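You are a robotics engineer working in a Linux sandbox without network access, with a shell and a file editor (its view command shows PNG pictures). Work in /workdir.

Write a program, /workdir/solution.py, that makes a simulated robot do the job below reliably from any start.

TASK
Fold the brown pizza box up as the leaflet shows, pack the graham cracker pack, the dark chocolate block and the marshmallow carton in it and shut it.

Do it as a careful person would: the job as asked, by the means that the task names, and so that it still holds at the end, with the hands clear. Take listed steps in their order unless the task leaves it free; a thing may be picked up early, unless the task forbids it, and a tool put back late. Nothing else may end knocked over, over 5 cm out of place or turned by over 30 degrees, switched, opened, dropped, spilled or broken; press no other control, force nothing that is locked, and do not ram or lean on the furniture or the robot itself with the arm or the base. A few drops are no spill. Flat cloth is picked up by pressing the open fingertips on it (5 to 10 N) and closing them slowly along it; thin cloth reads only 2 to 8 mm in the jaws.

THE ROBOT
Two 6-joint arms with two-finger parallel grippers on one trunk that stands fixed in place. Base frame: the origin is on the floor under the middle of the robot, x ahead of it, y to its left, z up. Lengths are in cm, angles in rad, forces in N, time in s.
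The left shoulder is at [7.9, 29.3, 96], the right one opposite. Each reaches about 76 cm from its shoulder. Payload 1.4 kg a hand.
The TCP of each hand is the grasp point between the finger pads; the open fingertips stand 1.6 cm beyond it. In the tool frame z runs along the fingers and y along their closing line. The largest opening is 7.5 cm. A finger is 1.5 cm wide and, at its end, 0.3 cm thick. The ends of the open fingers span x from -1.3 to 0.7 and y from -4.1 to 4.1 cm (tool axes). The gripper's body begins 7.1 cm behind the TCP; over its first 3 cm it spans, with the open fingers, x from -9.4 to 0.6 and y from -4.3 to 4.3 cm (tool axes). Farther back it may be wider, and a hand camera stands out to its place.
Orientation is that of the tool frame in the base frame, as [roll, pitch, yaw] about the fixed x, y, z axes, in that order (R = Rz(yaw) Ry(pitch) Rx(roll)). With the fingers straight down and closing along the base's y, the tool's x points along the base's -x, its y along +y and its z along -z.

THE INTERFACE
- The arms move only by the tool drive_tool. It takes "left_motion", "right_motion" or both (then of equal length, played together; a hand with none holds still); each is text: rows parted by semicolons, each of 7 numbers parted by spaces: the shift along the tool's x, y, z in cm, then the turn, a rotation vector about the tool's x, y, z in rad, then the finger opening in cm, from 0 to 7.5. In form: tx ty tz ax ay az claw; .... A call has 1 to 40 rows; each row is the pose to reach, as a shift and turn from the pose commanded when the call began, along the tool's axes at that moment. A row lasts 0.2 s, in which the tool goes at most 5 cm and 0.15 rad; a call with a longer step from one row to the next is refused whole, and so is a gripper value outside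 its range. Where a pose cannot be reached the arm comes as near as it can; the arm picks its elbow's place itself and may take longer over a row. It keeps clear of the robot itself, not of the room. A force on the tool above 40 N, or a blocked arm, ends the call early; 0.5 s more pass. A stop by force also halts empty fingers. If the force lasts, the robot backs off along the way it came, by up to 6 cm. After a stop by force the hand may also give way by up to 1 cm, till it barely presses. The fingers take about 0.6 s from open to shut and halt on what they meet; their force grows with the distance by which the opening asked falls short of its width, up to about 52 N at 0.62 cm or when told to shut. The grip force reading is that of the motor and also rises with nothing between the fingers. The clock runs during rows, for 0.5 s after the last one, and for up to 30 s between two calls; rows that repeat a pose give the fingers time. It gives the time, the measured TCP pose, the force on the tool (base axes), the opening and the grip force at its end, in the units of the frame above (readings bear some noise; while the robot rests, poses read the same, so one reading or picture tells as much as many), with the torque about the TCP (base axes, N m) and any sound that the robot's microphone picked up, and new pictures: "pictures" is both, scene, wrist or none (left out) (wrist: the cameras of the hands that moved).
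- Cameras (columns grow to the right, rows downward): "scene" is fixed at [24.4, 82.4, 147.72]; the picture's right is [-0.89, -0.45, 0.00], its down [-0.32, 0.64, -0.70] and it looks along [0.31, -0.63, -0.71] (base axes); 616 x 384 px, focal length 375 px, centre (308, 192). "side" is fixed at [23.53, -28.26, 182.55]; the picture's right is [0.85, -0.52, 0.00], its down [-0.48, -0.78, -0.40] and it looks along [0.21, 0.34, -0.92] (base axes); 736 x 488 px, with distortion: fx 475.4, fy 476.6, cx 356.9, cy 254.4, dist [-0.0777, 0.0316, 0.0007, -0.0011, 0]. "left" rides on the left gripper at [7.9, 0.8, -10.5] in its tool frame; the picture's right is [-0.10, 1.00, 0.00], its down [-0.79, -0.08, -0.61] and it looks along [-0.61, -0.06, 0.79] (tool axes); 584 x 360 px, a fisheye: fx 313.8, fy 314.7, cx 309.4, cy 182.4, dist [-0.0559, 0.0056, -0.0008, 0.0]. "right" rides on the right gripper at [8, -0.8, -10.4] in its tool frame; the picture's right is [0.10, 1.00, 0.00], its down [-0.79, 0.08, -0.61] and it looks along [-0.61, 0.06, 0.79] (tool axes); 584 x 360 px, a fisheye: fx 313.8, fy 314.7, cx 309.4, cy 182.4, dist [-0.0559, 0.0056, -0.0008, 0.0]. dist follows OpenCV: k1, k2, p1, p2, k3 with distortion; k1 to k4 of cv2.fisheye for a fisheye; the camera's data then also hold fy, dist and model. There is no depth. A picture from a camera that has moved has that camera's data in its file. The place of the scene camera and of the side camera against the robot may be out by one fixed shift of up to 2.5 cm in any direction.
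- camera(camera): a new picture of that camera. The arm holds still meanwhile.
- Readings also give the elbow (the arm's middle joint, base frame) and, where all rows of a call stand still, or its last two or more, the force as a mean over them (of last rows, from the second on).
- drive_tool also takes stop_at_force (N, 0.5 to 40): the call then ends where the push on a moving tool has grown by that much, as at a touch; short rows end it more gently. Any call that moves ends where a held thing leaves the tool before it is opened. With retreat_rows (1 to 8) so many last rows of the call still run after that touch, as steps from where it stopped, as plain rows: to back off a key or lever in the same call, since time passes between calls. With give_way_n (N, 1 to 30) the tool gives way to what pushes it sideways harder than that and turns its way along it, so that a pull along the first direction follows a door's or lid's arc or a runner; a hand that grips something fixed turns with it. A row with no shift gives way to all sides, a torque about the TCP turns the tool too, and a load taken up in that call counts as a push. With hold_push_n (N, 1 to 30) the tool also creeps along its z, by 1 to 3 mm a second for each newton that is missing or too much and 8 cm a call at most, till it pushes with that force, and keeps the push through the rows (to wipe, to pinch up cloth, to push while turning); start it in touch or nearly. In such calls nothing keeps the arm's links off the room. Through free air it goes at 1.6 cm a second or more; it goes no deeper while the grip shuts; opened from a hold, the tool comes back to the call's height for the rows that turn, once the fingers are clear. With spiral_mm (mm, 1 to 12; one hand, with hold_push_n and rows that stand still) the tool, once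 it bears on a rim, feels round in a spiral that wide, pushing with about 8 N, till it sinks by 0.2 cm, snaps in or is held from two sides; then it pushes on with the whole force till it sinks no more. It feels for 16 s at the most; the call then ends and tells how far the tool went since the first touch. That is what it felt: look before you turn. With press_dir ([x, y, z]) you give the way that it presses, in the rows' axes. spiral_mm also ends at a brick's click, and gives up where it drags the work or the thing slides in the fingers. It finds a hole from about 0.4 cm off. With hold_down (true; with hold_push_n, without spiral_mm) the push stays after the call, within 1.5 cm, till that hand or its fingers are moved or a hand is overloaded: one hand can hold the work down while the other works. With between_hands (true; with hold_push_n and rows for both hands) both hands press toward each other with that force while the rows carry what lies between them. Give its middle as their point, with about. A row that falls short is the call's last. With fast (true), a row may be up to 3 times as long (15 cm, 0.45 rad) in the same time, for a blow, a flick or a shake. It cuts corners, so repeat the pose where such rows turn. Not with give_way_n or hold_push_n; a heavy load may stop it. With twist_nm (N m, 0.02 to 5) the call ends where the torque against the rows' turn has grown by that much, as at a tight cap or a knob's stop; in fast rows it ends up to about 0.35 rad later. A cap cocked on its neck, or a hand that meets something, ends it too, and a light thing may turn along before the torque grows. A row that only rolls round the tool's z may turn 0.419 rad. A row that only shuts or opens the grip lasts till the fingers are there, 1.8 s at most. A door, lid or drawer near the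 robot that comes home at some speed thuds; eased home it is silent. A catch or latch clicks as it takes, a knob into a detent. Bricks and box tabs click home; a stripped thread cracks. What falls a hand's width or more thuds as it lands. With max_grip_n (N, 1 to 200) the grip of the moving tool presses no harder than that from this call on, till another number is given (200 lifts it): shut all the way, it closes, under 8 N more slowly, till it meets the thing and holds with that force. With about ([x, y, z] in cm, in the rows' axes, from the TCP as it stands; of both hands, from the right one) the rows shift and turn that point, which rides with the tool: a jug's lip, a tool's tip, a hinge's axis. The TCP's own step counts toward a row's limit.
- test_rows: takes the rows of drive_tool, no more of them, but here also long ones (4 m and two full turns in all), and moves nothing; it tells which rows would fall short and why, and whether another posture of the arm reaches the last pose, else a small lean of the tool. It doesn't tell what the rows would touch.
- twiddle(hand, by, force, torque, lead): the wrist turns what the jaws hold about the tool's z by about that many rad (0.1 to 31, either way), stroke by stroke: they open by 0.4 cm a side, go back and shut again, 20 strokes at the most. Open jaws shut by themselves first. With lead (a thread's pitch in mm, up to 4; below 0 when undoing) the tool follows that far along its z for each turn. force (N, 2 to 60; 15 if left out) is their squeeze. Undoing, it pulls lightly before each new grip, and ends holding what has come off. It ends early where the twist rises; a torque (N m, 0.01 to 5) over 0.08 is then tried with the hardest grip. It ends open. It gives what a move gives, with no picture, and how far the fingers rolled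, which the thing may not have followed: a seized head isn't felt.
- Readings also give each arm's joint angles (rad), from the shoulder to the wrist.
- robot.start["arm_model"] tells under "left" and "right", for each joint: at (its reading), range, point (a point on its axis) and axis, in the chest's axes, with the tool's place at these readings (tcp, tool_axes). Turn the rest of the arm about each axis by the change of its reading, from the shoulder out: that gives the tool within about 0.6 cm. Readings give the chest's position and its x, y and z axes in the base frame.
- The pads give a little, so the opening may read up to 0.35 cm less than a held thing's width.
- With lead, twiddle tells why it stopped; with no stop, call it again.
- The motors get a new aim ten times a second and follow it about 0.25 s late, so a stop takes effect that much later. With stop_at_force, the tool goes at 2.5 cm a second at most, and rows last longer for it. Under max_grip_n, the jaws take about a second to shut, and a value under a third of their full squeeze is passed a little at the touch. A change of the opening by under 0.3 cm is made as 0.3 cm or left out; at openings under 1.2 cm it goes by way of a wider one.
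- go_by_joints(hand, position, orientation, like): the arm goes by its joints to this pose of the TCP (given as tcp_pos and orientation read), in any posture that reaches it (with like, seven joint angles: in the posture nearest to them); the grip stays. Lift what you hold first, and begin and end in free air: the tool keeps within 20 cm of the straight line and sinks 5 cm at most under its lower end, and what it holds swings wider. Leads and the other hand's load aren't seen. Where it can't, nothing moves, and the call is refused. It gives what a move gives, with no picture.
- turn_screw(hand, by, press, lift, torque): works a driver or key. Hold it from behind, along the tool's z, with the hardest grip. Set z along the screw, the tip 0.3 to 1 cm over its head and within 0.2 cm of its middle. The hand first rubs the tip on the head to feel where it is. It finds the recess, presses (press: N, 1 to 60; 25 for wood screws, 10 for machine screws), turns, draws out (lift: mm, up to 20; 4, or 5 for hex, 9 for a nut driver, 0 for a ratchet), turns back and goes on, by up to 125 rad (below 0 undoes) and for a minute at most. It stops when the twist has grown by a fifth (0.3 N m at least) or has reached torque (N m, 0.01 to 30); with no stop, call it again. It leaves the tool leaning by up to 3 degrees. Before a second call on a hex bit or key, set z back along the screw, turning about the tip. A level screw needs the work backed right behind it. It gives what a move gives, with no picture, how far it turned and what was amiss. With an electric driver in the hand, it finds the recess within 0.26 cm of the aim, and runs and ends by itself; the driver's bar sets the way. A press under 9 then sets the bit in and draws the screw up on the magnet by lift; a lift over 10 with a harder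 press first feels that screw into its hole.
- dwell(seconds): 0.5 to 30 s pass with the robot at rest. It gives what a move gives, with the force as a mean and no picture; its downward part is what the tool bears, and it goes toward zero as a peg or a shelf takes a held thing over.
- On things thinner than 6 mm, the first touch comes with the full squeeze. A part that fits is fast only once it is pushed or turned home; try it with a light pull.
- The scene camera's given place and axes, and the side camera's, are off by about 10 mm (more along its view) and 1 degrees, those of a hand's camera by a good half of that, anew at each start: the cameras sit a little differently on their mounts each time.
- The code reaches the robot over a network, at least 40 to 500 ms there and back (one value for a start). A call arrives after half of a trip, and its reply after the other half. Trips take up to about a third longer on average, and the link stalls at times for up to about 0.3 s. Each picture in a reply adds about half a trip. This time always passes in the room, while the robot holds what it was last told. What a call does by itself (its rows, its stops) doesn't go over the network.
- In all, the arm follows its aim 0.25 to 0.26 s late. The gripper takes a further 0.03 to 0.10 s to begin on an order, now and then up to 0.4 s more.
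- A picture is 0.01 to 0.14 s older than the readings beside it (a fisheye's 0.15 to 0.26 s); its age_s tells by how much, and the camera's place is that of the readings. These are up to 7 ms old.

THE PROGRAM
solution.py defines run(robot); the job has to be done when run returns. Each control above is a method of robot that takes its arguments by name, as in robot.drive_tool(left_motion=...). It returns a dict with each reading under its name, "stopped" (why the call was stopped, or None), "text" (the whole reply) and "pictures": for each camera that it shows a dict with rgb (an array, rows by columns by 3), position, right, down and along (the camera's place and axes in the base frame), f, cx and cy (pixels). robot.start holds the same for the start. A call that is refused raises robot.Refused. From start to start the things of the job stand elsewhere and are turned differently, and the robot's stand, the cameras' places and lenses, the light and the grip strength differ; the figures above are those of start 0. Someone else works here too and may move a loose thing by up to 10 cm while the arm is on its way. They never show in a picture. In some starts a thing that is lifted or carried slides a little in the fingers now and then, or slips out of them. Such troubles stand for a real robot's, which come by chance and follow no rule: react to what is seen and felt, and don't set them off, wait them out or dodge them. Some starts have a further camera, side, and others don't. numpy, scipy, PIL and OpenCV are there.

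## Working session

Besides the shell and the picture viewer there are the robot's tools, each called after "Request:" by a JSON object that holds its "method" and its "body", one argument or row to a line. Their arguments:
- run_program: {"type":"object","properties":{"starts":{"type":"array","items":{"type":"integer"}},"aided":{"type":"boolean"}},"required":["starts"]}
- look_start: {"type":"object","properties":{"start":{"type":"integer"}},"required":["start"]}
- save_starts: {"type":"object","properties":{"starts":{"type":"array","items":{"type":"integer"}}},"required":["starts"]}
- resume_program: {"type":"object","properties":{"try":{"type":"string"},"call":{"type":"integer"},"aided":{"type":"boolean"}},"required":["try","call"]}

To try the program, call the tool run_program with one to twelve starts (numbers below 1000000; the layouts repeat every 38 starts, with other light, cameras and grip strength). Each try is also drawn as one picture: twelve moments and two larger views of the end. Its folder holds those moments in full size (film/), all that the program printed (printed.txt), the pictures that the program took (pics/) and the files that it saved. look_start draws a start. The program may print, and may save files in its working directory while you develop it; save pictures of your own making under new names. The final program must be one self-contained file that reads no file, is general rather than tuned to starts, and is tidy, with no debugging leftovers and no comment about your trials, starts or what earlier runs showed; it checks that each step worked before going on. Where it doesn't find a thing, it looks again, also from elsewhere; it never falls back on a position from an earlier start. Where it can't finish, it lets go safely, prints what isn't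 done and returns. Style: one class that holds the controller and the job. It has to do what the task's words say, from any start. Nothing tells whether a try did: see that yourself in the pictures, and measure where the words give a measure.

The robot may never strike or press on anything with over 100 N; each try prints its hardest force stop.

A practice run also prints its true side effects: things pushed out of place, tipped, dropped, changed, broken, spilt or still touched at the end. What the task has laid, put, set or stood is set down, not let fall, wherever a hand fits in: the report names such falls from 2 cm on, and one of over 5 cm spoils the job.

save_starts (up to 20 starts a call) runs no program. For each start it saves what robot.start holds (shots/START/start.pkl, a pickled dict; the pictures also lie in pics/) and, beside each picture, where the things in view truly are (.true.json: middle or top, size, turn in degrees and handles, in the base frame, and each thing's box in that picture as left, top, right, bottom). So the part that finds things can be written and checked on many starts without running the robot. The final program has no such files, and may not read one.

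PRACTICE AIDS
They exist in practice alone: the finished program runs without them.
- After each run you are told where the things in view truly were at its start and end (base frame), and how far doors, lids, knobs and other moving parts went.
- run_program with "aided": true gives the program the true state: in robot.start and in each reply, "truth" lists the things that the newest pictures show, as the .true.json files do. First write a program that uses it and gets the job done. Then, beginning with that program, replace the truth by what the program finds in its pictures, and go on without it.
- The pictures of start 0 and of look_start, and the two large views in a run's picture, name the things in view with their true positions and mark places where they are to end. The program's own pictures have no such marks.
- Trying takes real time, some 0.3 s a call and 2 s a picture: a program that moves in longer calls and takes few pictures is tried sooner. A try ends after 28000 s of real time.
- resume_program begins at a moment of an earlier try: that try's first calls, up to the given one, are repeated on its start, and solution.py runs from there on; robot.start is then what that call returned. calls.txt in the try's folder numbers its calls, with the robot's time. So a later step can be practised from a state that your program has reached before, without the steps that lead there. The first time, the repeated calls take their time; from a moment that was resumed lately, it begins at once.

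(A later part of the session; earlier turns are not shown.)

```bash
cd /workdir && ls && ls dev && wc -l src/* && cat src/a_head.py && cat src/b_view.py
```

```text
dev
pics
runs
shots
solution.py
src
src_old
start0
view
__pycache__
aid.py
body.pkl
build.sh
cal37.pkl
cam.py
dry.py
dryall.sh
e1.py
e20.py
e21.py
e22.py
e23.py
e24.py
ed.py
exp.py
exp0.py
full.py
geom.py
kin.py
last.sh
lib.py
maps0.pkl
maps1.pkl
mont.py
pairs.pkl
rect.py
rp.py
stiff.pkl
summ.py
sweep37.pkl
t1.py
t10.py
t11.py
t12.py
t13.py
t14.py
t15.py
t2.py
t20.py
t21.py
t22.py
t23.py
t24.py
t25.py
t26.py
t27.py
t28.py
t29.py
t3.py
t30.py
t31.py
t32.py
t33.py
t34.py
t35.py
t36.py
t37.py
t38.py
t39.py
t4.py
t40.py
t41.py
t42.py
t43.py
t44.py
t45.py
t46.py
t47.py
t48.py
t49.py
t5.py
t50.py
t51.py
t52.py
t53.py
t54.py
t55.py
t56.py
t57.py
t58.py
t6.py
t7.py
t8.py
t9.py
vis.py
x37.pkl
   315 src/a_head.py
   105 src/b_view.py
   346 src/c_rig.py
   366 src/d_see.py
   205 src/e_fold.py
    46 src/f_ears.py
   111 src/g_front.py
   107 src/h_lid.py
   123 src/i_pack.py
    84 src/j_shut.py
   221 src/k_job.py
  2029 total
"""Folds a pizza box from its flat blank, packs three snacks in it and shuts it.

Lengths are in cm, forces in N, creases in degrees. The box's frame has its origin on the table under the
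middle of the base, y toward the lid, x toward the far side and z up.
"""
from contextlib import suppress

import cv2
import numpy as np
from scipy.spatial import ConvexHull
from scipy.spatial.transform import Rotation

# ---------------------------------------------------------------- the robot

HANDS = ('left', 'right')
OTHER = {'left': 'right', 'right': 'left'}
SIGN = {'left': -1, 'right': 1}
CHEST = np.array([6., 0, 96])
UPPER, FORE, WRIST, FLANGE = 26.4, (24.5, 6.0), 7.4, (4.4, 0.0, 16.63)
LOW = np.array([-2.58, -1.54, 0.035, -1.536, 0.035, -2.06])
HIGH = np.array([3.02, 2.06, 3.05, 1.536, 3.107, 2.06])
STIFF = np.array([80., 80, 80, 10, 10, 10])
FLEX = .1
MOST_LAG, MOST_TWIST = 11., .32
TOOL = np.array([[0., 0, 1], [0, 1, 0], [-1, 0, 0]])
TIP = np.array([-.05, 0, 1.6])
X, Y, Z = np.eye(3)
DOWN = np.diag([1., -1, -1])


def turn(axis, angle):
    """Rotation matrices about a coordinate axis."""
    c, s = np.cos(angle), np.sin(angle)
    i, j = (axis + 1) % 3, (axis + 2) % 3
    R = np.zeros(np.shape(angle) + (3, 3))
    R[..., axis, axis] = 1
    R[..., i, i], R[..., j, j], R[..., j, i], R[..., i, j] = c, c, s, -s
    return R


def rotation(vector):
    vector = np.array(vector, float)
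    return Rotation.from_rotvec(vector.reshape(-1, 3)).as_matrix().reshape(vector.shape + (3,))


def rotvec(R):
    return Rotation.from_matrix(np.reshape(R, (-1, 3, 3))).as_rotvec().reshape(np.shape(R)[:-1])


def apply(R, v):
    return (R @ np.asarray(v, float)[..., None])[..., 0]


def length(v):
    return np.linalg.norm(v, axis=-1)


def unit(v):
    return v / (length(v)[..., None] + 1e-12)


def grid(*values):
    """All combinations of the values, one flat array for each."""
    return [a.ravel().astype(float) for a in np.meshgrid(*values, indexing='ij')]


def leaning(lean, toward, camera):
    """Axes of a hand that points down, its camera at one bearing, and is then leaned toward another."""
    lean, toward, camera = np.radians(np.broadcast_arrays(lean, toward, camera))
    return turn(2, toward) @ turn(1, lean) @ turn(2, camera - toward) @ DOWN


def chain(hand, q):
    """TCP, tool axes, and each joint's origin and axis."""
    s = SIGN[hand]
    R0 = turn(2, s * q[..., 0])
    R1 = R0 @ turn(1, q[..., 1])
    R2 = R1 @ turn(1, q[..., 2] - np.pi / 2)
    R3 = R2 @ turn(1, q[..., 3])
    R = R3 @ turn(2, s * (np.pi / 2 - q[..., 4])) @ turn(0, s * q[..., 5]) @ TOOL
    shoulder = CHEST - 30 * s * Y + 2 * R0[..., 0]
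    elbow = shoulder + UPPER * R1[..., 2]
    wrist = elbow + FORE[0] * R2[..., 0] + FORE[1] * R2[..., 2]
    flange = wrist + WRIST * R3[..., 0]
    origins = np.stack([shoulder - 2 * R0[..., 0], shoulder, elbow, wrist, flange, flange], -2)
    axes = np.stack([s * R0[..., 2], R0[..., 1], R0[..., 1], R0[..., 1], -s * R3[..., 2], s * R[..., 2]], -2)
    return flange + apply(R, FLANGE), R, origins, axes


def inverse(hand, p, R):
    """Joint angles of a pose; beyond the reach, the elbow's angle falls far below its range."""
    s = SIGN[hand]
    w = p - apply(R, FLANGE) - CHEST + 30 * s * Y
    swing = np.arctan2(w[..., 1], w[..., 0])
    M = turn(2, -swing) @ R @ TOOL.T
    pitch = np.arctan2(-M[..., 2, 0], M[..., 0, 0])
    yaw = np.arcsin(np.clip(M[..., 1, 0], -1, 1))
    roll = np.arctan2(-M[..., 1, 2], M[..., 1, 1])
    out = np.hypot(w[..., 0], w[..., 1]) - 2 - WRIST * np.cos(pitch)
    up = w[..., 2] + WRIST * np.sin(pitch)
    fore = np.hypot(*FORE)
    c = (out ** 2 + up ** 2 - UPPER ** 2 - fore ** 2) / (2 * UPPER * fore)
    bend = np.arccos(np.clip(c, -1, 1))
    shoulder = np.arctan2(out, up) - np.arctan2(fore * np.sin(bend), UPPER + fore * np.cos(bend))
    elbow = bend + np.arctan2(FORE[1], FORE[0])
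    wrist = pitch - shoulder - elbow + np.pi / 2
    return np.stack([s * swing, shoulder, np.where(c < 1, elbow, -c), wrist, np.pi / 2 - s * yaw, s * roll], -1)


def slack(q):
    """How far the joints are from their ends; a nearly straight elbow counts as an end."""
    return np.minimum(np.minimum(q - LOW, HIGH - q).min(-1), .5 * (q[..., 2] - .45))


def finger_section(depth):
    """Least x, greatest x and thickness of a finger, so far behind its tip."""
    return -.8 - .78 * depth, .7 + 0 * depth, np.minimum(.3 + .23 * depth, 1.4)


def finger_balls():
    balls = []
    for depth, count in ((.3, 2), (1.2, 3), (2.4, 3), (3.8, 3), (5.4, 4), (7.2, 4)):
        low, high, thick = finger_section(depth)
        r = thick / 2 + .1
        balls += [(x, side * thick / 2, 1.6 - depth, r) for x in np.linspace(low + r, high - r, count) for side in (-1, 1)]
    return np.array(balls)


FINGERS = finger_balls()
PALM = np.array([(x, y, -9, 2.1) for x in (-7.4, -4.4, -1.4) for y in (-2.4, 2.4)] + [(-8.6, y, -6.4, 1.2) for y in (-4.6, 4.6)]
                + [(-4.4, 0, -13, 3.3), (3.5, 0, -12, 1.3), (8.7, 0, -12, 2.2)])
# balls round the links: how many joints lie before the link, the place in its frame, the radius
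LINKS = np.array([(2, 0, 0, 13.2, 4.6), (2, 0, 0, 19.8, 4.6), (2, 0, -.5, 26.4, 5.2)] + [(3, x, 0, z, 4.1) for x, z in ((6, 4), (12, 6), (19, 5.6), (25, 6))]
                 + [(4, 1.8, 0, 1, 4.5), (4, 5, 0, 7.3, 3.3), (4, 8.5, 0, 7.3, 3.4), (4, 7.4, 0, 2.5, 3.2), (4, 7.4, 0, -1, 3.4)])
RADII = np.r_[FINGERS[:, 3], PALM[:, 3], LINKS[:, 4]]
IS_FINGER = np.arange(len(RADII)) < len(FINGERS)
IS_ROOT = np.flatnonzero(FINGERS[:, 2] < -3)
LANDMARKS = [0, len(FINGERS) + len(PALM) - 1, len(RADII) - 1]
# the costs of a plan
EASY, COLLIDING, HOPELESS = 6, 20, 40


def arm_balls(hand, q, gap):
    """Middles of the balls, with RADII, that wrap the fingers, the hand and the arm."""
    p, R, origins, _ = chain(hand, q)
    joint = LINKS[:, 0].astype(int) - 1
    pitches = (np.cumsum(q[..., 1:4], -1) - [0, np.pi / 2, np.pi / 2])[..., joint - 1]
    links = origins[..., joint, :] + apply(turn(1, pitches), LINKS[:, 1:4]) @ turn(2, -SIGN[hand] * q[..., 0])
    spread = np.r_[np.sign(FINGERS[:, 1]), np.zeros(len(PALM))][:, None] * Y / 2
    local = np.r_[FINGERS, PALM][:, :3] + np.asarray(gap, float)[..., None, None] * spread
    return np.concatenate([p[..., None, :] + local @ np.swapaxes(R, -1, -2), links], -2)


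def distance_to_block(points, block):
    middle, R, half = block
    d = np.abs((points - middle) @ R) - half
    return length(np.maximum(d, 0)) + np.minimum(d.max(-1), 0)


def clear_of_trunk(balls):
    """Free space between the robot's body and a hand and forearm, less what they should keep."""
    blocks = ((0, 0, 82), (16.5, 45, 5.5)), ((-6, 0, 100), (8, 13, 60)), ((6, 30, 92), (8, 7, 7)), ((6, -30, 92), (8, 7, 7))
    outer = np.r_[:len(RADII) - len(LINKS), -7:0]
    return np.min([(distance_to_block(balls[..., outer, :], (middle, np.eye(3), half)) - RADII[outer]).min(-1) for middle, half in blocks], 0) - .3


# ---------------------------------------------------------------- the blank

CARD = .3


def mirrored(outline, x=1, y=1):
    return (np.array(outline) * [x, y])[::x * y]


def rectangle(half_width, start, end):
    return np.array([(-half_width, start), (half_width, start), (half_width, end), (-half_width, end)])


SIDE = [(8.65, -8.82), (14.15, -8.82), (14.15, 8.82), (8.65, 8.82)]
EAR = [(8.95, 8.82), (14.0, 8.82), (14.0, 12.9), (13.1, 14.7), (8.95, 14.7)]
WING = [(8.17, 15.3), (9.3, 15.75), (10.9, 17.1), (12.2, 18.9), (12.95, 20.6), (12.95, 29.7), (8.17, 31.4)]
# name: parent, the way from its crease to its free edge, the crease's place along that way, outline; all lying flat
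PANELS = {
    'base': (None, Y, 0, rectangle(8.65, -9.15, 9.15)),
    'near side': ('base', -X, 8.65, mirrored(SIDE, x=-1)),
    'far side': ('base', X, 8.65, mirrored(SIDE)),
    'near front ear': ('near side', -Y, 8.82, mirrored(EAR, -1, -1)),
    'far front ear': ('far side', -Y, 8.82, mirrored(EAR, y=-1)),
    'near back ear': ('near side', Y, 8.82, mirrored(EAR, x=-1)),
    'far back ear': ('far side', Y, 8.82, mirrored(EAR)),
    'front wall': ('base', -Y, 9.15, rectangle(8.75, -14.66, -9.15)),
    'wall top': ('front wall', -Y, 14.66, rectangle(8.3, -15.34, -14.66)),
    'inner wall': ('wall top', -Y, 15.34, rectangle(8.25, -20.8, -15.34)),
    'back wall': ('base', Y, 9.16, rectangle(8.75, 9.16, 14.67)),
    'lid': ('back wall', Y, 14.67, rectangle(8.3, 14.67, 32)),
    'near wing': ('lid', -X, 8.17, mirrored(WING, x=-1)),
    'far wing': ('lid', X, 8.17, mirrored(WING)),
    'lid flap': ('lid', Y, 32, np.array([(-7.7, 32), (7.7, 32), (6.6, 36.8), (-6.6, 36.8)]))}


def panel_frames(folds):
    """For each panel, R and t that take a point of its middle plane, as it lay flat, to the box's frame."""
    frames = {}
    for name, (parent, out, crease, _) in PANELS.items():
        if parent is None:
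            frames[name] = np.eye(3), CARD / 2 * Z
            continue
        R = turn(int(out[0] != 0), (out[1] - out[0]) * np.radians(folds[name]))
        Rp, tp = frames[parent]
        frames[name] = Rp @ R, tp + Rp @ (crease * (out - R @ out))
    return frames


def width_of(name):
    _, out, crease, outline = PANELS[name]
    return (outline @ out[:2]).max() - crease


def hinge_of(name, place=0.):
    """A point on a flap's crease in the flat blank, so far from the middle of its free edge."""
    _, out, crease, outline = PANELS[name]
    along = np.cross(Z, out)
    edge = outline[outline @ out[:2] > crease + width_of(name) - .01]
    return crease * out + np.multiply.outer(edge.mean(0) @ along[:2] + place, along) + CARD / 2 * Z


def pinching(name, states, point, bearing, finger):
    """Fingertip places and axes, for each state (second axis), of hands (first axis) that pinch a panel.

    The fingertips are at a point of the flat blank and come from a bearing in its plane.
    """
    R, t = map(np.array, zip(*(panel_frames(folds)[name] for folds in states)))
    flat = turn(2, np.radians(bearing)) @ turn(1, np.pi / 2) @ turn(2, finger * np.pi / 2) @ DOWN
    return apply(R, np.asarray(point, float)[..., None, :]) + t, R @ flat[..., None, :, :]


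def outside(outline, points):
    """How far points lie outside a convex outline; below zero within it."""
    along = np.roll(outline, -1, 0) - outline
    normals = unit(np.c_[along[:, 1], -along[:, 0]])
    return (points[..., :2] @ normals.T - (outline * normals).sum(1)).max(-1)


def finger_rims(gap, finger, depth):
    """Points on the long edges of both fingers, or of the one on that side, from the middle of the tip."""
    low, high, thick = finger_section(depth)
    return np.concatenate([np.c_[x, side * (gap / 2 + y), 1.6 - depth] for x in (low, high) for y in (0 * thick, thick)
                           for side in ((finger,) if finger else (-1, 1))]) - TIP - finger * gap / 2 * Y


def just_touching(name, folds, tip, R, gap, away, finger=0):
    """Shifts fingertips along `away` to where the fingers (both, or the one on that side) just touch a panel."""
    rims = finger_rims(gap, finger, np.arange(0, 6, .12))
    Rp, tp = panel_frames(folds)[name]
    shifts = np.arange(4, -2, -.05)
    points = (tip + rims @ R.T + shifts[:, None, None] * away - tp) @ Rp
    hit = ((np.abs(points[..., 2]) < CARD / 2 + .03) & (outside(PANELS[name][3], points) < 0)).any(1)
    return tip + away * (shifts[hit.argmax()] if hit.any() else 0)


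LID = 'back wall', 'lid', 'lid flap'
FRONT = 'front wall', 'wall top', 'inner wall'
LID_OVER = 97, 23, -30
LIFT_GAP, EAR_GAP, HOOK_GAP = 5., 4., 1.6
# how much farther fingertips go than the thing that they drag
SLIP = 1.2
# how far from its edge the inner finger stands while a flap is squeezed, how far the hand then rolls, and the places along the flap
SQUEEZES = {'near side': (6.7, 28, (0, -4, 4)), 'far side': (6.7, 28, (0, -4, 4)), 'inner wall': (5.6, 34, (-2, 2)), 'lid flap': (6, 30, (0, -3, 3))}
# where the blank is held down while a side is lifted, while it is creased and while the front is folded, each with a cost
LIFT_HOLDS = {'near side': [(3, 0, 0), (6, 0, .3), (4, 3, .5), (4, -3, .5)], 'far side': [(-1, 0, 0), (-3, 0, .2), (-2, -4, .5), (-2, 4, .5)]}
CREASE_HOLDS = [(0, -13, 0), (0, 13, 0), (0, 18, .2), (0, -18, .2)]
FRONT_HOLDS = [(0, 3, 0), (-3, 3, .1), (3, 3, .1), (0, 5, .5)]


def pad(gap, finger):
    """The middle of the inner edge of one fingertip, in the tool's frame."""
    return TIP + (np.asarray(finger) * gap / 2)[..., None] * Y


def straddling(out, skew, roll, pitch, finger):
    """Axes of a hand with one finger on the side `out`: turned about the vertical, leaned outward, then toward its camera."""
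    bearing = np.arctan2(out[1], out[0]) + np.radians(skew) + finger * np.pi / 2
    return turn(2, bearing) @ turn(0, finger * np.radians(roll)) @ turn(1, np.radians(pitch)) @ DOWN


def lowest(R, gap=0, finger=0):
    """How far the lowest corner of the shut fingertips, or of one finger, lies under their middle."""
    return -(finger_rims(gap, finger, np.zeros(1)) @ R[2]).min()


def poor_catch(R, out):
    """A cost for a finger's pad that would ride over a flat edge, or hang over it, rather than catch it."""
    rims = np.array([(x, 0, -depth) for depth in (0, 4.) for x in finger_section(depth)[:2]]) @ np.swapaxes(R, -1, -2)
    lead, height = -(rims @ out), rims[..., 2]
    low = height[:, :2].argmin(1)
    rows = np.arange(len(R))
    lead, height = lead - lead[rows, low][:, None], height - height[rows, low][:, None]
    blunt = np.where(height[rows, 1 - low] > .08, lead[rows, 1 - low] - .3 * height[rows, 1 - low], 0)
    overhang = (lead[:, 2:] / np.maximum(height[:, 2:], .1)).max(1)
    return (10 * np.maximum(blunt, 0)) ** 2 + (np.maximum(overhang, 0) / .2) ** 2


def overhang(R, way):
    """How far a finger's long edges lean that way, for each cm of height."""
    edges = np.array([(0, 0, -1), (-.78, 0, -1)]) @ np.swapaxes(R, -1, -2)
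    return (edges @ way / np.maximum(edges[..., 2], .1)).max(-1)


# places of the box at which both hands work well, and the place for snacks that lie in their way
STATION, PACKING_STATION, STORE = (41, 8, 0), (43, 7, .1), (43, -31, 0)
# in the order of packing: half sizes; the middle's y in the box as it passes the rim, as it lands and at the end
SNACKS = {'dark chocolate block': (np.array([5.5, 1.9, .85]), (-3.7, -3.9, -3.9)),
          'marshmallow carton': (np.array([6, 1.9, 1.3]), (1.6, 1.6, -.7)),
          'graham cracker pack': (np.array([6.25, 2.7, 1.1]), (4.6, 5.5, 4.8))}


# ---------------------------------------------------------------- pictures

LEAFLET_SLOPE, LEAFLET_HALF = 1.1, np.array([21, 9.7, 13.3])
# the flat, convex plates of each thing: outlines and half thickness
PLATES = {'box': ([outline for *_, outline in PANELS.values()], CARD / 2), 'leaflet': ([rectangle(21, 0, 29.7)], .1),
          **{name: ([rectangle(half[0], -half[1], half[1])], half[2]) for name, (half, _) in SNACKS.items()}}
# hues in degrees and least saturation
COLOURS = {'box': (-8, 16, .25), 'dark chocolate block': (65, 140, .15), 'marshmallow carton': (-75, -14, .15), 'graham cracker pack': (15, 45, .45)}
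# the mix of red, green and blue that falls at a thing's edge, but not at a shadow's
TINTS = {'dark chocolate block': (-.9, 1.6, -.7), 'marshmallow carton': (1, -1.2, .3), **dict.fromkeys(('box', 'leaflet', 'graham cracker pack'), (1, 0, -.8))}
# everything that is estimated from pictures, and how well it is known at first
ARM_ERRORS = [.05] * 6 + [1] * 3 + [.02] * 3 + [.7] * 3 + [.02] * 3
UNKNOWNS = {'left': ARM_ERRORS, 'right': ARM_ERRORS, 'scene': [2] * 3 + [.02] * 3, 'side': [2] * 3 + [.02] * 3, 'shake': [.06] * 3 + [.003] * 3, 'table': [3],
            **dict.fromkeys(PLATES, [0] * 3), **dict.fromkeys(PANELS, [0])}
SLOTS = {name: np.arange(end - len(errors), end) for (name, errors), end in zip(UNKNOWNS.items(), np.cumsum([*map(len, UNKNOWNS.values())]))}


def rim_samples(outlines, step=.6):
    """Evenly spaced points round plates: the plate's number, the point and the way out."""
    samples = []
    for number, outline in enumerate(outlines):
        for a, b in zip(outline, np.roll(outline, -1, 0)):
            count, along = int(length(b - a) / step), unit(b - a)
            samples += [(number, (*(a + t * (b - a)), 0), (along[1], -along[0], 0)) for t in (np.arange(count) + .5) / max(count, 1)]
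    return [np.array(column) for column in zip(*samples)]


RIMS = {thing: rim_samples(outlines) for thing, (outlines, _) in PLATES.items()}


def pose_of(picture):
    """A camera's place and axes as its picture tells them."""
    return np.array(picture['position']), Rotation.from_matrix(np.array([picture[axis] for axis in ('right', 'down', 'along')]).T).as_matrix()


def pixels(picture, points):
    """Where points of a camera's frame appear; those behind it land far outside."""
    x, y, z = np.moveaxis(points, -1, 0)
    k, r = picture.get('dist', [0] * 5), np.hypot(x, y) + 1e-9
    angle = np.arctan2(r, z)
    if picture.get('model') == 'fisheye':
        scale = angle * np.polyval([*k[3::-1], 1], angle ** 2) / r
        u, v = x * scale, y * scale
    else:
        u, v = x / r * np.tan(np.minimum(angle, 1)), y / r * np.tan(np.minimum(angle, 1))
        square = u * u + v * v
        scale = np.polyval([k[4], k[1], k[0], 1], square)
        u, v = u * scale + 2 * k[2] * u * v + k[3] * (square + 2 * u * u), v * scale + k[2] * (square + 2 * v * v) + 2 * k[3] * u * v
    return np.stack([picture['cx'] + picture['f'] * u, picture['cy'] + picture.get('fy', picture['f']) * v], -1)


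def sample(image, uv):
    """An image's values at the nearest pixels, zero beyond its border."""
    u, v = np.moveaxis(np.rint(uv).astype(int), -1, 0)
    return image[v.clip(0, image.shape[0] - 1), u.clip(0, image.shape[1] - 1)] * ((u >= 0) & (u < image.shape[1]) & (v >= 0) & (v < image.shape[0]))


def colour_maps(rgb):
    """Sorts a picture's pixels by colour. For each thing: 1 where it has that colour, -1 on what may lie round it, else 0."""
    smooth = cv2.GaussianBlur(rgb.astype(np.float32), (0, 0), .8)
    red, green, blue = np.moveaxis(np.log(smooth + 6), -1, 0)
    warm, lush, light = red - blue, green - (red + blue) / 2, smooth.mean(-1)
    bluish = (warm < -.06) & (np.abs(lush - .06) < .09) & (light > 45)
    if bluish.mean() > .04:
        warm, lush = warm - np.clip(np.median(warm[bluish]) + .26, -.15, .15), lush - np.median(lush[bluish]) + .06
    table = (warm < -.11) & (np.abs(lush - .055) < .085) & (light > 22)
    hue, saturation = np.degrees(np.arctan2(lush, warm)), np.hypot(lush, warm)
    maps = {thing: (hue > low) & (hue < high) & (saturation > least) & (light > 18) & ~table for thing, (low, high, least) in COLOURS.items()}
    maps['leaflet'] = (saturation < .22) & (warm > -.05) & (light > 110)
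    card = maps['box'] = maps['box'] & ~maps['graham cracker pack']
    maps = {thing: np.float32(own) - (table | card & (light < 180) if thing in SNACKS else table) for thing, own in maps.items()}
    steps = np.minimum(1, cv2.morphologyEx(np.log(light + 6), cv2.MORPH_GRADIENT, np.ones((3, 3))) / .22)
    return {**maps, 'table': table, 'smooth': smooth, 'edges': steps * cv2.dilate(np.uint8(card), np.ones((3, 3)))}


def find_edges(picture, thing, uv, normals, widths):
    """How far along each normal a thing's colour gives way to the table's; nan where it does not within the width."""
    steps = np.arange(-widths.max() - 5, widths.max() + 5.1, .5)
    spots = (uv[:, None] + steps[:, None] * normals[:, None]).astype(np.float32)
    profiles = cv2.remap(picture['smooth'], spots, None, cv2.INTER_LINEAR)
    own, k = sample(picture[thing], spots), np.arange(10, len(steps) - 10)
    inner = (own[:, k - 5] > 0) | (own[:, k - 8] > 0) if thing in COLOURS else own[:, k - 7] > 0
    valid = inner & (own[:, k - 7] >= 0) & (own[:, k + 6] < 0) & (own[:, k + 10] < 0) & (np.abs(steps[k]) <= widths[:, None])
    tint = profiles @ np.float32(TINTS[thing])
    fall = (tint[:, k - 2] - tint[:, k + 2]) * valid
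    best, rows = fall.argmax(1).clip(1, len(k) - 2), np.arange(len(uv))
    before, peak, after = (fall[rows, best + i] for i in (-1, 0, 1))
    offsets = steps[k][best] + .25 * np.clip((before - after) / np.minimum(before - 2 * peak + after, -1e-6), -1, 1)
    return np.where((peak > 3) & (before > 0) & (after > 0), offsets, np.nan)


def find_fingertip(image, guess, reach=40):
    """The top of the dark finger that rises into a window round a pixel."""
    u, v = np.rint(guess).astype(int)
    window = cv2.resize(image[v - reach:v + reach + 14, u - reach:u + reach], None, fx=4, fy=4, interpolation=cv2.INTER_CUBIC)
    _, dark = cv2.threshold(window.clip(0, 255).astype(np.uint8), 0, 1, cv2.THRESH_OTSU + cv2.THRESH_BINARY_INV)
    count, labels, stats, _ = cv2.connectedComponentsWithStats(dark)
    rising = [k for k in range(1, count) if stats[k, 1] + stats[k, 3] == len(window) and 4 < stats[k, 1] < len(window) - 40]
    if not rising:
        return np.full(2, np.nan)
    finger = labels == max(rising, key=lambda k: stats[k, 4])
    top = np.argmax(finger.sum(1) >= 8)
    return (np.array([np.flatnonzero(finger[top + 6]).mean(), top]) + .5) / 4 - .5 + [u - reach, v - reach]
```

```bash
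cd /workdir && cat src/c_rig.py
```

```text
class BoxJob:
    """Moves the arms, keeps track of the box and the things round it, and does the job."""

    def __init__(self, robot):
        self.robot = robot
        self.readings = dict(robot.start)
        self.chance = np.random.default_rng(0)
        self.state = np.zeros(sum(map(len, SLOTS.values())))
        self.spread = np.diag(np.concatenate([*UNKNOWNS.values()]) ** 2.)
        self.state[SLOTS['table']] = CHEST[2] - 22
        self.top = rectangle(80, 17, 110)[::-1, ::-1]
        self.cameras = {camera: self.develop(camera, picture) for camera, picture in robot.start['pictures'].items() if camera not in HANDS}
        self.fixed, self.mounts = list(self.cameras), {}
        for hand in HANDS:
            (p, R), (position, axes) = self.read_pose(hand), pose_of(robot.start['pictures'][hand])
            self.mounts[hand] = (position - p) @ R, R.T @ axes
        self.found, self.packed, self.finished, self.locked = set(), set(), set(), {}
        self.parked, self.aim, self.busy, self.tried, self.doubted = {}, {}, set(), [], np.zeros(3)
        self.gap = {hand: min(7.5, self.readings[hand + '_finger_gap']) for hand in HANDS}

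    # ------------------------------------------------------------ frames and readings

    @property
    def box(self):
        return self.value('box')

    @property
    def table(self):
        return self.value('table')[0]

    @property
    def folds(self):
        return {name: self.state[SLOTS[name][0]] for name in PANELS}

    @property
    def things(self):
        """Blocks round the leaflet and the snacks that have been found."""
        halves = {name: SNACKS[name][0] if name in SNACKS else LEAFLET_HALF for name in self.found}
        return {name: (np.r_[self.value(name)[:2], self.table + half[2] + CARD * (name in self.packed)], turn(2, self.value(name)[2]), half) for name, half in halves.items()}

    def call(self, control, **arguments):
        try:
            reply = getattr(self.robot, control)(**arguments)
        except self.robot.Refused as refusal:
            raise RuntimeError(f'{control} was refused: {refusal}')
        self.readings.update(reply)
        if self.folds['front wall'] > 25 and any(line.startswith('heard') and 'click' in line for line in reply['text'].splitlines()):
            self.locked = {'front wall': 90, 'wall top': 84, 'inner wall': 96, 'near front ear': 90, 'far front ear': 90}
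            for name, angle in self.locked.items():
                self.assume(name, angle)
        return reply

    def joints(self, hand):
        return np.delete(self.readings[hand + '_joint angles'], 2)

    def bent(self, hand, q):
        """The joints' readings, with what the gears give under the load behind the motors."""
        return q - FLEX * (inverse(hand, *self.aim[hand]) - q) if hand in self.aim else q

    def read_pose(self, hand):
        R = Rotation.from_euler('xyz', self.readings[hand + '_orientation']).as_matrix()
        return np.array(self.readings[hand + '_tcp_pos']), R

    def box_frame(self):
        return np.r_[self.box[:2], self.table], turn(2, self.box[2])

    def off_table(self, points):
        """A cost, without end, for pressing at points of the box's frame that the table does not bear."""
        origin, Rb = self.box_frame()
        return np.where(outside(self.top, origin + points @ Rb.T) > -1, np.inf, 0)

    def mounting(self, hand):
        """R and t from the frame in which an arm is read to the room."""
        errors = self.value(hand)
        R = rotation(errors[9:12])
        return R, CHEST - R @ CHEST + errors[6:9]

    def tip(self, hand, at=TIP):
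        """Where a point of the hand truly is, and the hand's axes, in the box's frame."""
        p, R = chain(hand, self.bent(hand, self.joints(hand)) + self.value(hand)[:6])[:2]
        (Rm, tm), (origin, Rb) = self.mounting(hand), self.box_frame()
        return (Rm @ (p + R @ at) + tm - origin) @ Rb, Rb.T @ Rm @ R

    def joints_for(self, hand, tips, R, at=TIP):
        """The readings with which a point of the hand is at these places of the box's frame."""
        (Rm, tm), (origin, Rb) = self.mounting(hand), self.box_frame()
        p = ((tips - apply(R, at)) @ Rb.T + origin - tm) @ Rm
        return inverse(hand, p, Rm.T @ Rb @ R) - self.value(hand)[:6]

    def yielding(self, hand, q, force, at=TIP):
        """How far the soft joints give way while a point of the hand pushes with a force."""
        p, R, origins, axes = chain(hand, q)
        levers = np.cross(axes, (p + apply(R, at))[..., None, :] - origins) / 100
        return apply(levers, apply(self.box_frame()[1], force)) * (1 + FLEX) / STIFF

    @staticmethod
    def bearable(hand, q, lead):
        """The share of a lead of the command over the joints that does not count as a blocked arm."""
        (p, R), (aim, axes) = chain(hand, q)[:2], chain(hand, q + lead)[:2]
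        return 1 / np.maximum(1, np.maximum(length(aim - p) / MOST_LAG, length(axes - R).max(-1) / MOST_TWIST))

    def leading(self, hand, q, lead):
        return q + lead * self.bearable(hand, q, lead)[..., None]

    # ------------------------------------------------------------ planning

    def balls(self, hand, q, gap):
        Rm, tm = self.mounting(hand)
        return (arm_balls(hand, q + self.value(hand)[:6], gap) @ Rm.T + tm).astype(np.float32)

    def panel_blocks(self, folds, above=.6):
        origin, Rb = self.box_frame()
        blocks = {}
        for name, (R, t) in panel_frames(folds).items():
            low, high = PANELS[name][3].min(0), PANELS[name][3].max(0)
            middle = R @ np.r_[(low + high) / 2, 0] + t
            if middle[2] > above:
                blocks[name] = origin + Rb @ middle, Rb @ R, np.r_[high - low, CARD] / 2
        return blocks

    def room(self, balls, folds=None, touching=()):
        """Free space around an arm, less what it should keep; the fingers may touch the table and what is named."""
        above = balls[..., 2] - RADII - self.table - .5
        least = np.minimum(above[..., ~IS_FINGER].min(-1), 2 * above[..., IS_ROOT].min(-1))
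        least = np.minimum(least, clear_of_trunk(balls))
        for name, block in {**self.things, **self.panel_blocks(folds or self.folds)}.items():
            free = distance_to_block(balls, block) - RADII - np.where(IS_FINGER, -.5, .5)
            least = np.minimum(least, (free[..., ~IS_FINGER] if name in touching else free).min(-1))
        return least

    @staticmethod
    def apart(a, b):
        """Free space between the balls of two arms, less what they should keep."""
        squares = (a * a).sum(-1)[..., :, None] + (b * b).sum(-1)[..., None, :] - 2 * a @ np.swapaxes(b, -1, -2)
        keep = np.float32(RADII + np.repeat([.4, 1, 2.4], [len(FINGERS), len(PALM), len(LINKS)]))
        return (np.sqrt(np.maximum(squares, 0)) - (keep[:, None] + keep)).min((-1, -2))

    def postures(self, hand, tips, R, gap, cost=0., states=(None,), touching=(), force=(0, 0, 0), at=TIP, best=250, stepwise=False):
        """Ranks unlike ways to hold the hand (first axis) on a path (second axis); gives their numbers, costs and balls.

        The hand keeps clear of the box in all the states, or stepwise in the one for each place of the path.
        """
        q = self.joints_for(hand, np.asarray(tips, float), R if R.ndim == 4 else R[:, None], at)
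        lead = self.yielding(hand, q, force, at)
        share = self.bearable(hand, q, lead)
        aim = q + lead * share[..., None]
        margin = np.minimum(slack(q), slack(aim)).min(1)
        cost = cost + sum(2.5 * (length(q[:, 0] - old) < .3) for which, old in self.tried if which == hand)
        cost = cost + 25 * (1 - share.min(1)) ** 2 + 4 * np.maximum(0, 1 - margin / .2) ** 2 + np.where(margin < .03, np.inf, 0)
        kept = np.argsort(cost)[:1200]
        kept = kept[cost[kept] < HOPELESS]
        if not len(kept):
            return kept, cost[kept], np.zeros((0, q.shape[1], len(RADII), 3))
        balls = self.balls(hand, q[kept], gap)
        free = np.min([self.room(balls[:, k:k + 1] if stepwise else balls, folds, touching).min(1) for k, folds in enumerate(states)], 0)
        if np.any(force):
            free = np.minimum(free, clear_of_trunk(arm_balls(hand, aim[kept], gap)).min(1))
        cost = cost[kept] + self.tightness(free, 2)
        order = np.argsort(cost)
        kinds = (balls[order][:, [0, -1]][:, :, LANDMARKS] // 3).reshape(len(order), -1)
        order = order[np.sort(np.unique(kinds, axis=0, return_index=True)[1])][:best]
        return kept[order], cost[order], balls[order]

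    @staticmethod
    def tightness(free, ample):
        return 4 * np.maximum(0, 1 - free / ample) ** 2 + np.where(free < 0, COLLIDING, 0)

    def best_pair(self, first, second):
        """The cheapest two postures in which each arm goes its path clear of the other, that stands at its path's end."""
        best, (numbers, costs, others) = (HOPELESS, None, None), second
        for number, cost, balls in zip(*first):
            totals, free = cost + costs, np.full(len(costs), 3.)
            for mine, theirs in [(k, -1) for k in range(len(balls))[::-1]] + [(-1, k) for k in range(others.shape[1] - 1)]:
                left = totals + self.tightness(free, 3) < best[0]
                free[left] = np.minimum(free[left], self.apart(balls[mine], others[left, theirs]))
            totals += self.tightness(free, 3)
            if totals.min(initial=np.inf) < best[0]:
                best = totals.min(), number, numbers[totals.argmin()]
        return best

    @staticmethod
    def cheapest(options):
        return min(options, key=lambda option: option[0], default=(np.inf,))

    def route(self, hand, goal, gap):
        """Joint angles that lead through free air to the goal, or None."""
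        start, other = self.joints(hand), OTHER[hand]
        still = self.balls(other, self.joints(other), self.gap[other])

        def free(q):
            balls = self.balls(hand, q, gap)
            return np.minimum(np.minimum(self.room(balls), self.apart(balls, still)), balls[..., 0, 2] - self.table - 1)

        def line(a, b):
            return np.linspace(a, b, 2 + int(np.abs(b - a).max() / .06))[1:]

        def passes(path):
            near = np.minimum(ends[0] + 4 * length(path - start), ends[1] + 4 * length(path - goal))
            return (free(path) > np.minimum(2, near) - .3).all()

        ends = free(np.array([start, goal]))
        if ends[1] < -.5:
            return None
        if passes(line(start, goal)):
            return line(start, goal)
        for spread in (.15, .3, .6):
            vias = start + self.chance.random((300, 1)) * (goal - start) + self.chance.normal(0, spread, (300, 6))
            vias = vias[(slack(vias) > .05) & (free(vias) > 3)]
            for via in vias[np.argsort(length(vias - start) + length(vias - goal))][:60]:
                path = np.r_[line(start, via), line(via, goal)]
                if passes(path):
                    return path
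        return None

    # ------------------------------------------------------------ moving

    def take_bearing(self, hand):
        """Makes the pose that the arm is commanded to known, by commanding one."""
        p, R = self.read_pose(hand)
        self.call('go_by_joints', hand=hand, position=[float(v) for v in p + .5 * Z], like=self.readings[hand + '_joint angles'],
                  orientation=self.readings[hand + '_orientation'])
        self.aim[hand] = p + .5 * Z, R

    def drive(self, hand, q, gaps, speed, **options):
        """Commands the poses of these joint angles, one after the other, at about `speed` cm a row."""
        (p0, R0), gap0, rows = self.aim.get(hand) or self.read_pose(hand), self.gap[hand] or self.readings[hand + '_finger_gap'], []
        for p, R, gap in zip(*chain(hand, q)[:2], np.broadcast_to(gaps, len(q))):
            swing = rotvec(R0.T @ R)
            count = int(max(length(p - p0) / speed, length(swing) / min(.14, speed / 15), min(4, abs(gap - gap0) / speed / 1.5))) + 1
            rows += [(p0 + t * (p - p0), R0 @ rotation(t * swing), gap and gap0 + t * (gap - gap0)) for t in np.arange(1, count + 1) / count]
            p0, R0, gap0 = p, R, gap
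        for first in range(0, len(rows), 40):
            part = rows[first:first + 40]
            known = hand in self.aim
            p0, R0 = self.aim.pop(hand, None) or self.read_pose(hand)
            text = '; '.join(' '.join(f'{v:.4f}' for v in (*(p - p0) @ R0, *rotvec(R0.T @ R), gap)) for p, R, gap in part)
            reply = self.call('drive_tool', **{hand + '_motion': text}, **options)
            self.gap[hand] = part[-1][2]
            if reply['stopped']:
                self.aim.clear()
            if reply['stopped'] or 'out of reach' in reply['text']:
                raise RuntimeError(f'the {hand} arm stopped: {reply["stopped"] or "out of reach"}')
            if known:
                self.aim[hand] = part[-1][:2]

    def move(self, hand, tips, R, gap, force=(0, 0, 0), at=TIP, speed=3., **options):
        """Takes a point of the hand through places of the box's frame, pushing there with a force."""
        q = self.joints_for(hand, np.atleast_2d(np.array(tips, float)), R, at)
        if slack(q).min() < -.05:
            raise RuntimeError(f'the {hand} arm cannot reach')
        self.drive(hand, np.clip(self.leading(hand, q, self.yielding(hand, q, force, at)), LOW, HIGH), gap, speed, **options)

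    def pinch(self, hand, tips, R, gaps=0, force=(0, 0, 0), finger=0):
        """Shuts the fingers on card, by way of these openings of the finger on that side, and feels if it is there."""
        gaps = np.broadcast_to(gaps, len(tips))
        self.move(hand, tips, R, gaps * (gaps > 1), force, pad(gaps, finger), 1, max_grip_n=45)
        if self.readings[hand + '_finger_gap'] < .08:
            raise RuntimeError(f'the {hand} fingers have missed the card')

    def shove(self, hand, tips, R, gap, at, forces, frames, limits, speed=.8):
        """Pushes through places one at a time, learning from each miss what more force it takes, in turning frames."""
        learnt = np.zeros(3)
        for tip, axes, force, frame, limit in zip(tips, np.broadcast_to(R, (len(tips), 3, 3)), forces, frames, np.array(limits)):
            for _ in range(3):
                learnt = np.clip(learnt, -limit, limit)
                self.move(hand, tip, axes, gap, force + frame @ learnt, at, speed)
                give = self.yielding(hand, self.joints(hand), np.eye(3), at)
                miss = tip - self.tip(hand, at)[0]
                learnt = learnt + .8 * np.linalg.solve(100 / (1 + FLEX) * (give * STIFF) @ give.T, miss) @ frame
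                if miss @ frame[:, 2] < 1.2:
                    break
        return force + frame @ np.clip(learnt, -limit, limit)

    def travel(self, hand, goal, gap):
        """Goes through free air, empty-handed, to these joint angles; the other arm makes way if it has to."""
        if hand not in self.aim or length(self.aim[hand][0] - self.read_pose(hand)[0]) > 3:
            self.take_bearing(hand)
        path = self.route(hand, goal, max(gap, self.gap[hand]))
        if path is None and OTHER[hand] not in self.busy:
            self.busy.add(hand)
            self.park(OTHER[hand])
            self.busy.discard(hand)
            path = self.route(hand, goal, max(gap, self.gap[hand]))
        if path is None:
            raise RuntimeError(f'no free way for the {hand} arm')
        self.drive(hand, np.r_[path[(len(path) - 1) % 2::2], [goal]], gap, 4.8, max_grip_n=200)

    def choose_parking(self):
        """For each arm, the resting posture that hides the least of the table from the fixed cameras."""
        swing, shoulder = grid((-.5, -.8, -1.1, -1.4), (-.1, -.45, -.8))
        q = np.c_[swing, shoulder, 1.7 - .5 * shoulder, np.tile([1.3, 1.57, -.45], (len(swing), 1))]
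        spots = np.transpose(grid(range(24, 66, 4), range(-36, 52, 4), self.table))
        for hand in HANDS:
            balls = self.balls(hand, q, 7.5)
            cost = 9 * (self.room(balls) < 1) - .03 * (swing + shoulder)
            for camera in self.fixed:
                eye = self.cameras[camera]['pose'][0]
                cost += (length(np.cross(balls[:, :, None] - eye, unit(spots - eye))) < RADII[:, None]).any(1).mean(1)
            self.parked[hand] = q[cost.argmin()]

    def park(self, *hands):
        for hand in hands:
            if length(self.joints(hand) - self.parked[hand]) > .2:
                self.travel(hand, self.parked[hand], self.gap[hand])

    def hover(self, hand, tip, R, gap, at=TIP, thing='box'):
        """Goes to a place over the work, and checks from there that it still lies where it did."""
        self.travel(hand, self.joints_for(hand, np.array(tip, float), R, at), gap)
        self.assume(thing, doubt=(.3, .3, .012) if thing == 'box' else (.8, .8, .1))
        if self.fit(self.picture(hand), thing) < 0 and length(self.value(thing) - self.doubted) > 2.5:
            self.doubted = self.value(thing)
            raise RuntimeError(f'the {thing} is not where it was')
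        self.tried.append((hand, self.joints(hand)))

    def touch(self, hand, tip, R, gap, at=TIP):
        """Sets the fingertips down gently on a place."""
        self.move(hand, tip + Z, R, gap, at=at)
        self.move(hand, tip - .4 * Z, R, gap, at=at, speed=.6)

    def withdraw(self, hand, height=9):
        """Lifts a hand off the work, slantwise if the other arm is in the way."""
        (tip, R), other = self.tip(hand), OTHER[hand]
        ways = np.c_[(*grid((0, -3, 3, -6, 6), (0, -3, 3, -6, 6)), np.full(25, max(height - tip[2], 2)))]
        q = self.joints_for(hand, tip + Z + np.multiply.outer([.3, .6, 1], ways - Z), R)
        balls = self.balls(hand, q, self.gap[hand])
        free = np.minimum(self.apart(balls, self.balls(other, self.joints(other), self.gap[other])), self.room(balls) + 1)
        way = ways[(np.minimum(np.minimum(free, 20 * slack(q)), 2).min(0) - .05 * length(ways)).argmax()]
        self.move(hand, [tip + .8 * Z, tip + way], R, self.gap[hand])
        self.busy.discard(hand)

    def release(self):
        """Sets down and lets go of whatever the hands hold, and lifts them clear."""
        self.call('dwell', seconds=.5)
        for hand in sorted(HANDS, key=lambda hand: hand in self.busy):
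            (tip, R), width = self.tip(hand), self.readings[hand + '_finger_gap']
            if tip[2] > 26 or length(self.joints(hand) - self.parked[hand]) < .2:
                continue
            if not self.gap[hand] and width > 3:
                with suppress(RuntimeError):
                    self.move(hand, np.r_[tip[:2], .8], R, 0, speed=1, stop_at_force=10)
            with suppress(RuntimeError):
                self.drive(hand, self.joints(hand)[None], min(7.5, width + 2.5), .5)
            with suppress(RuntimeError):
                self.withdraw(hand, tip[2] + 8)
        self.busy.clear()
```

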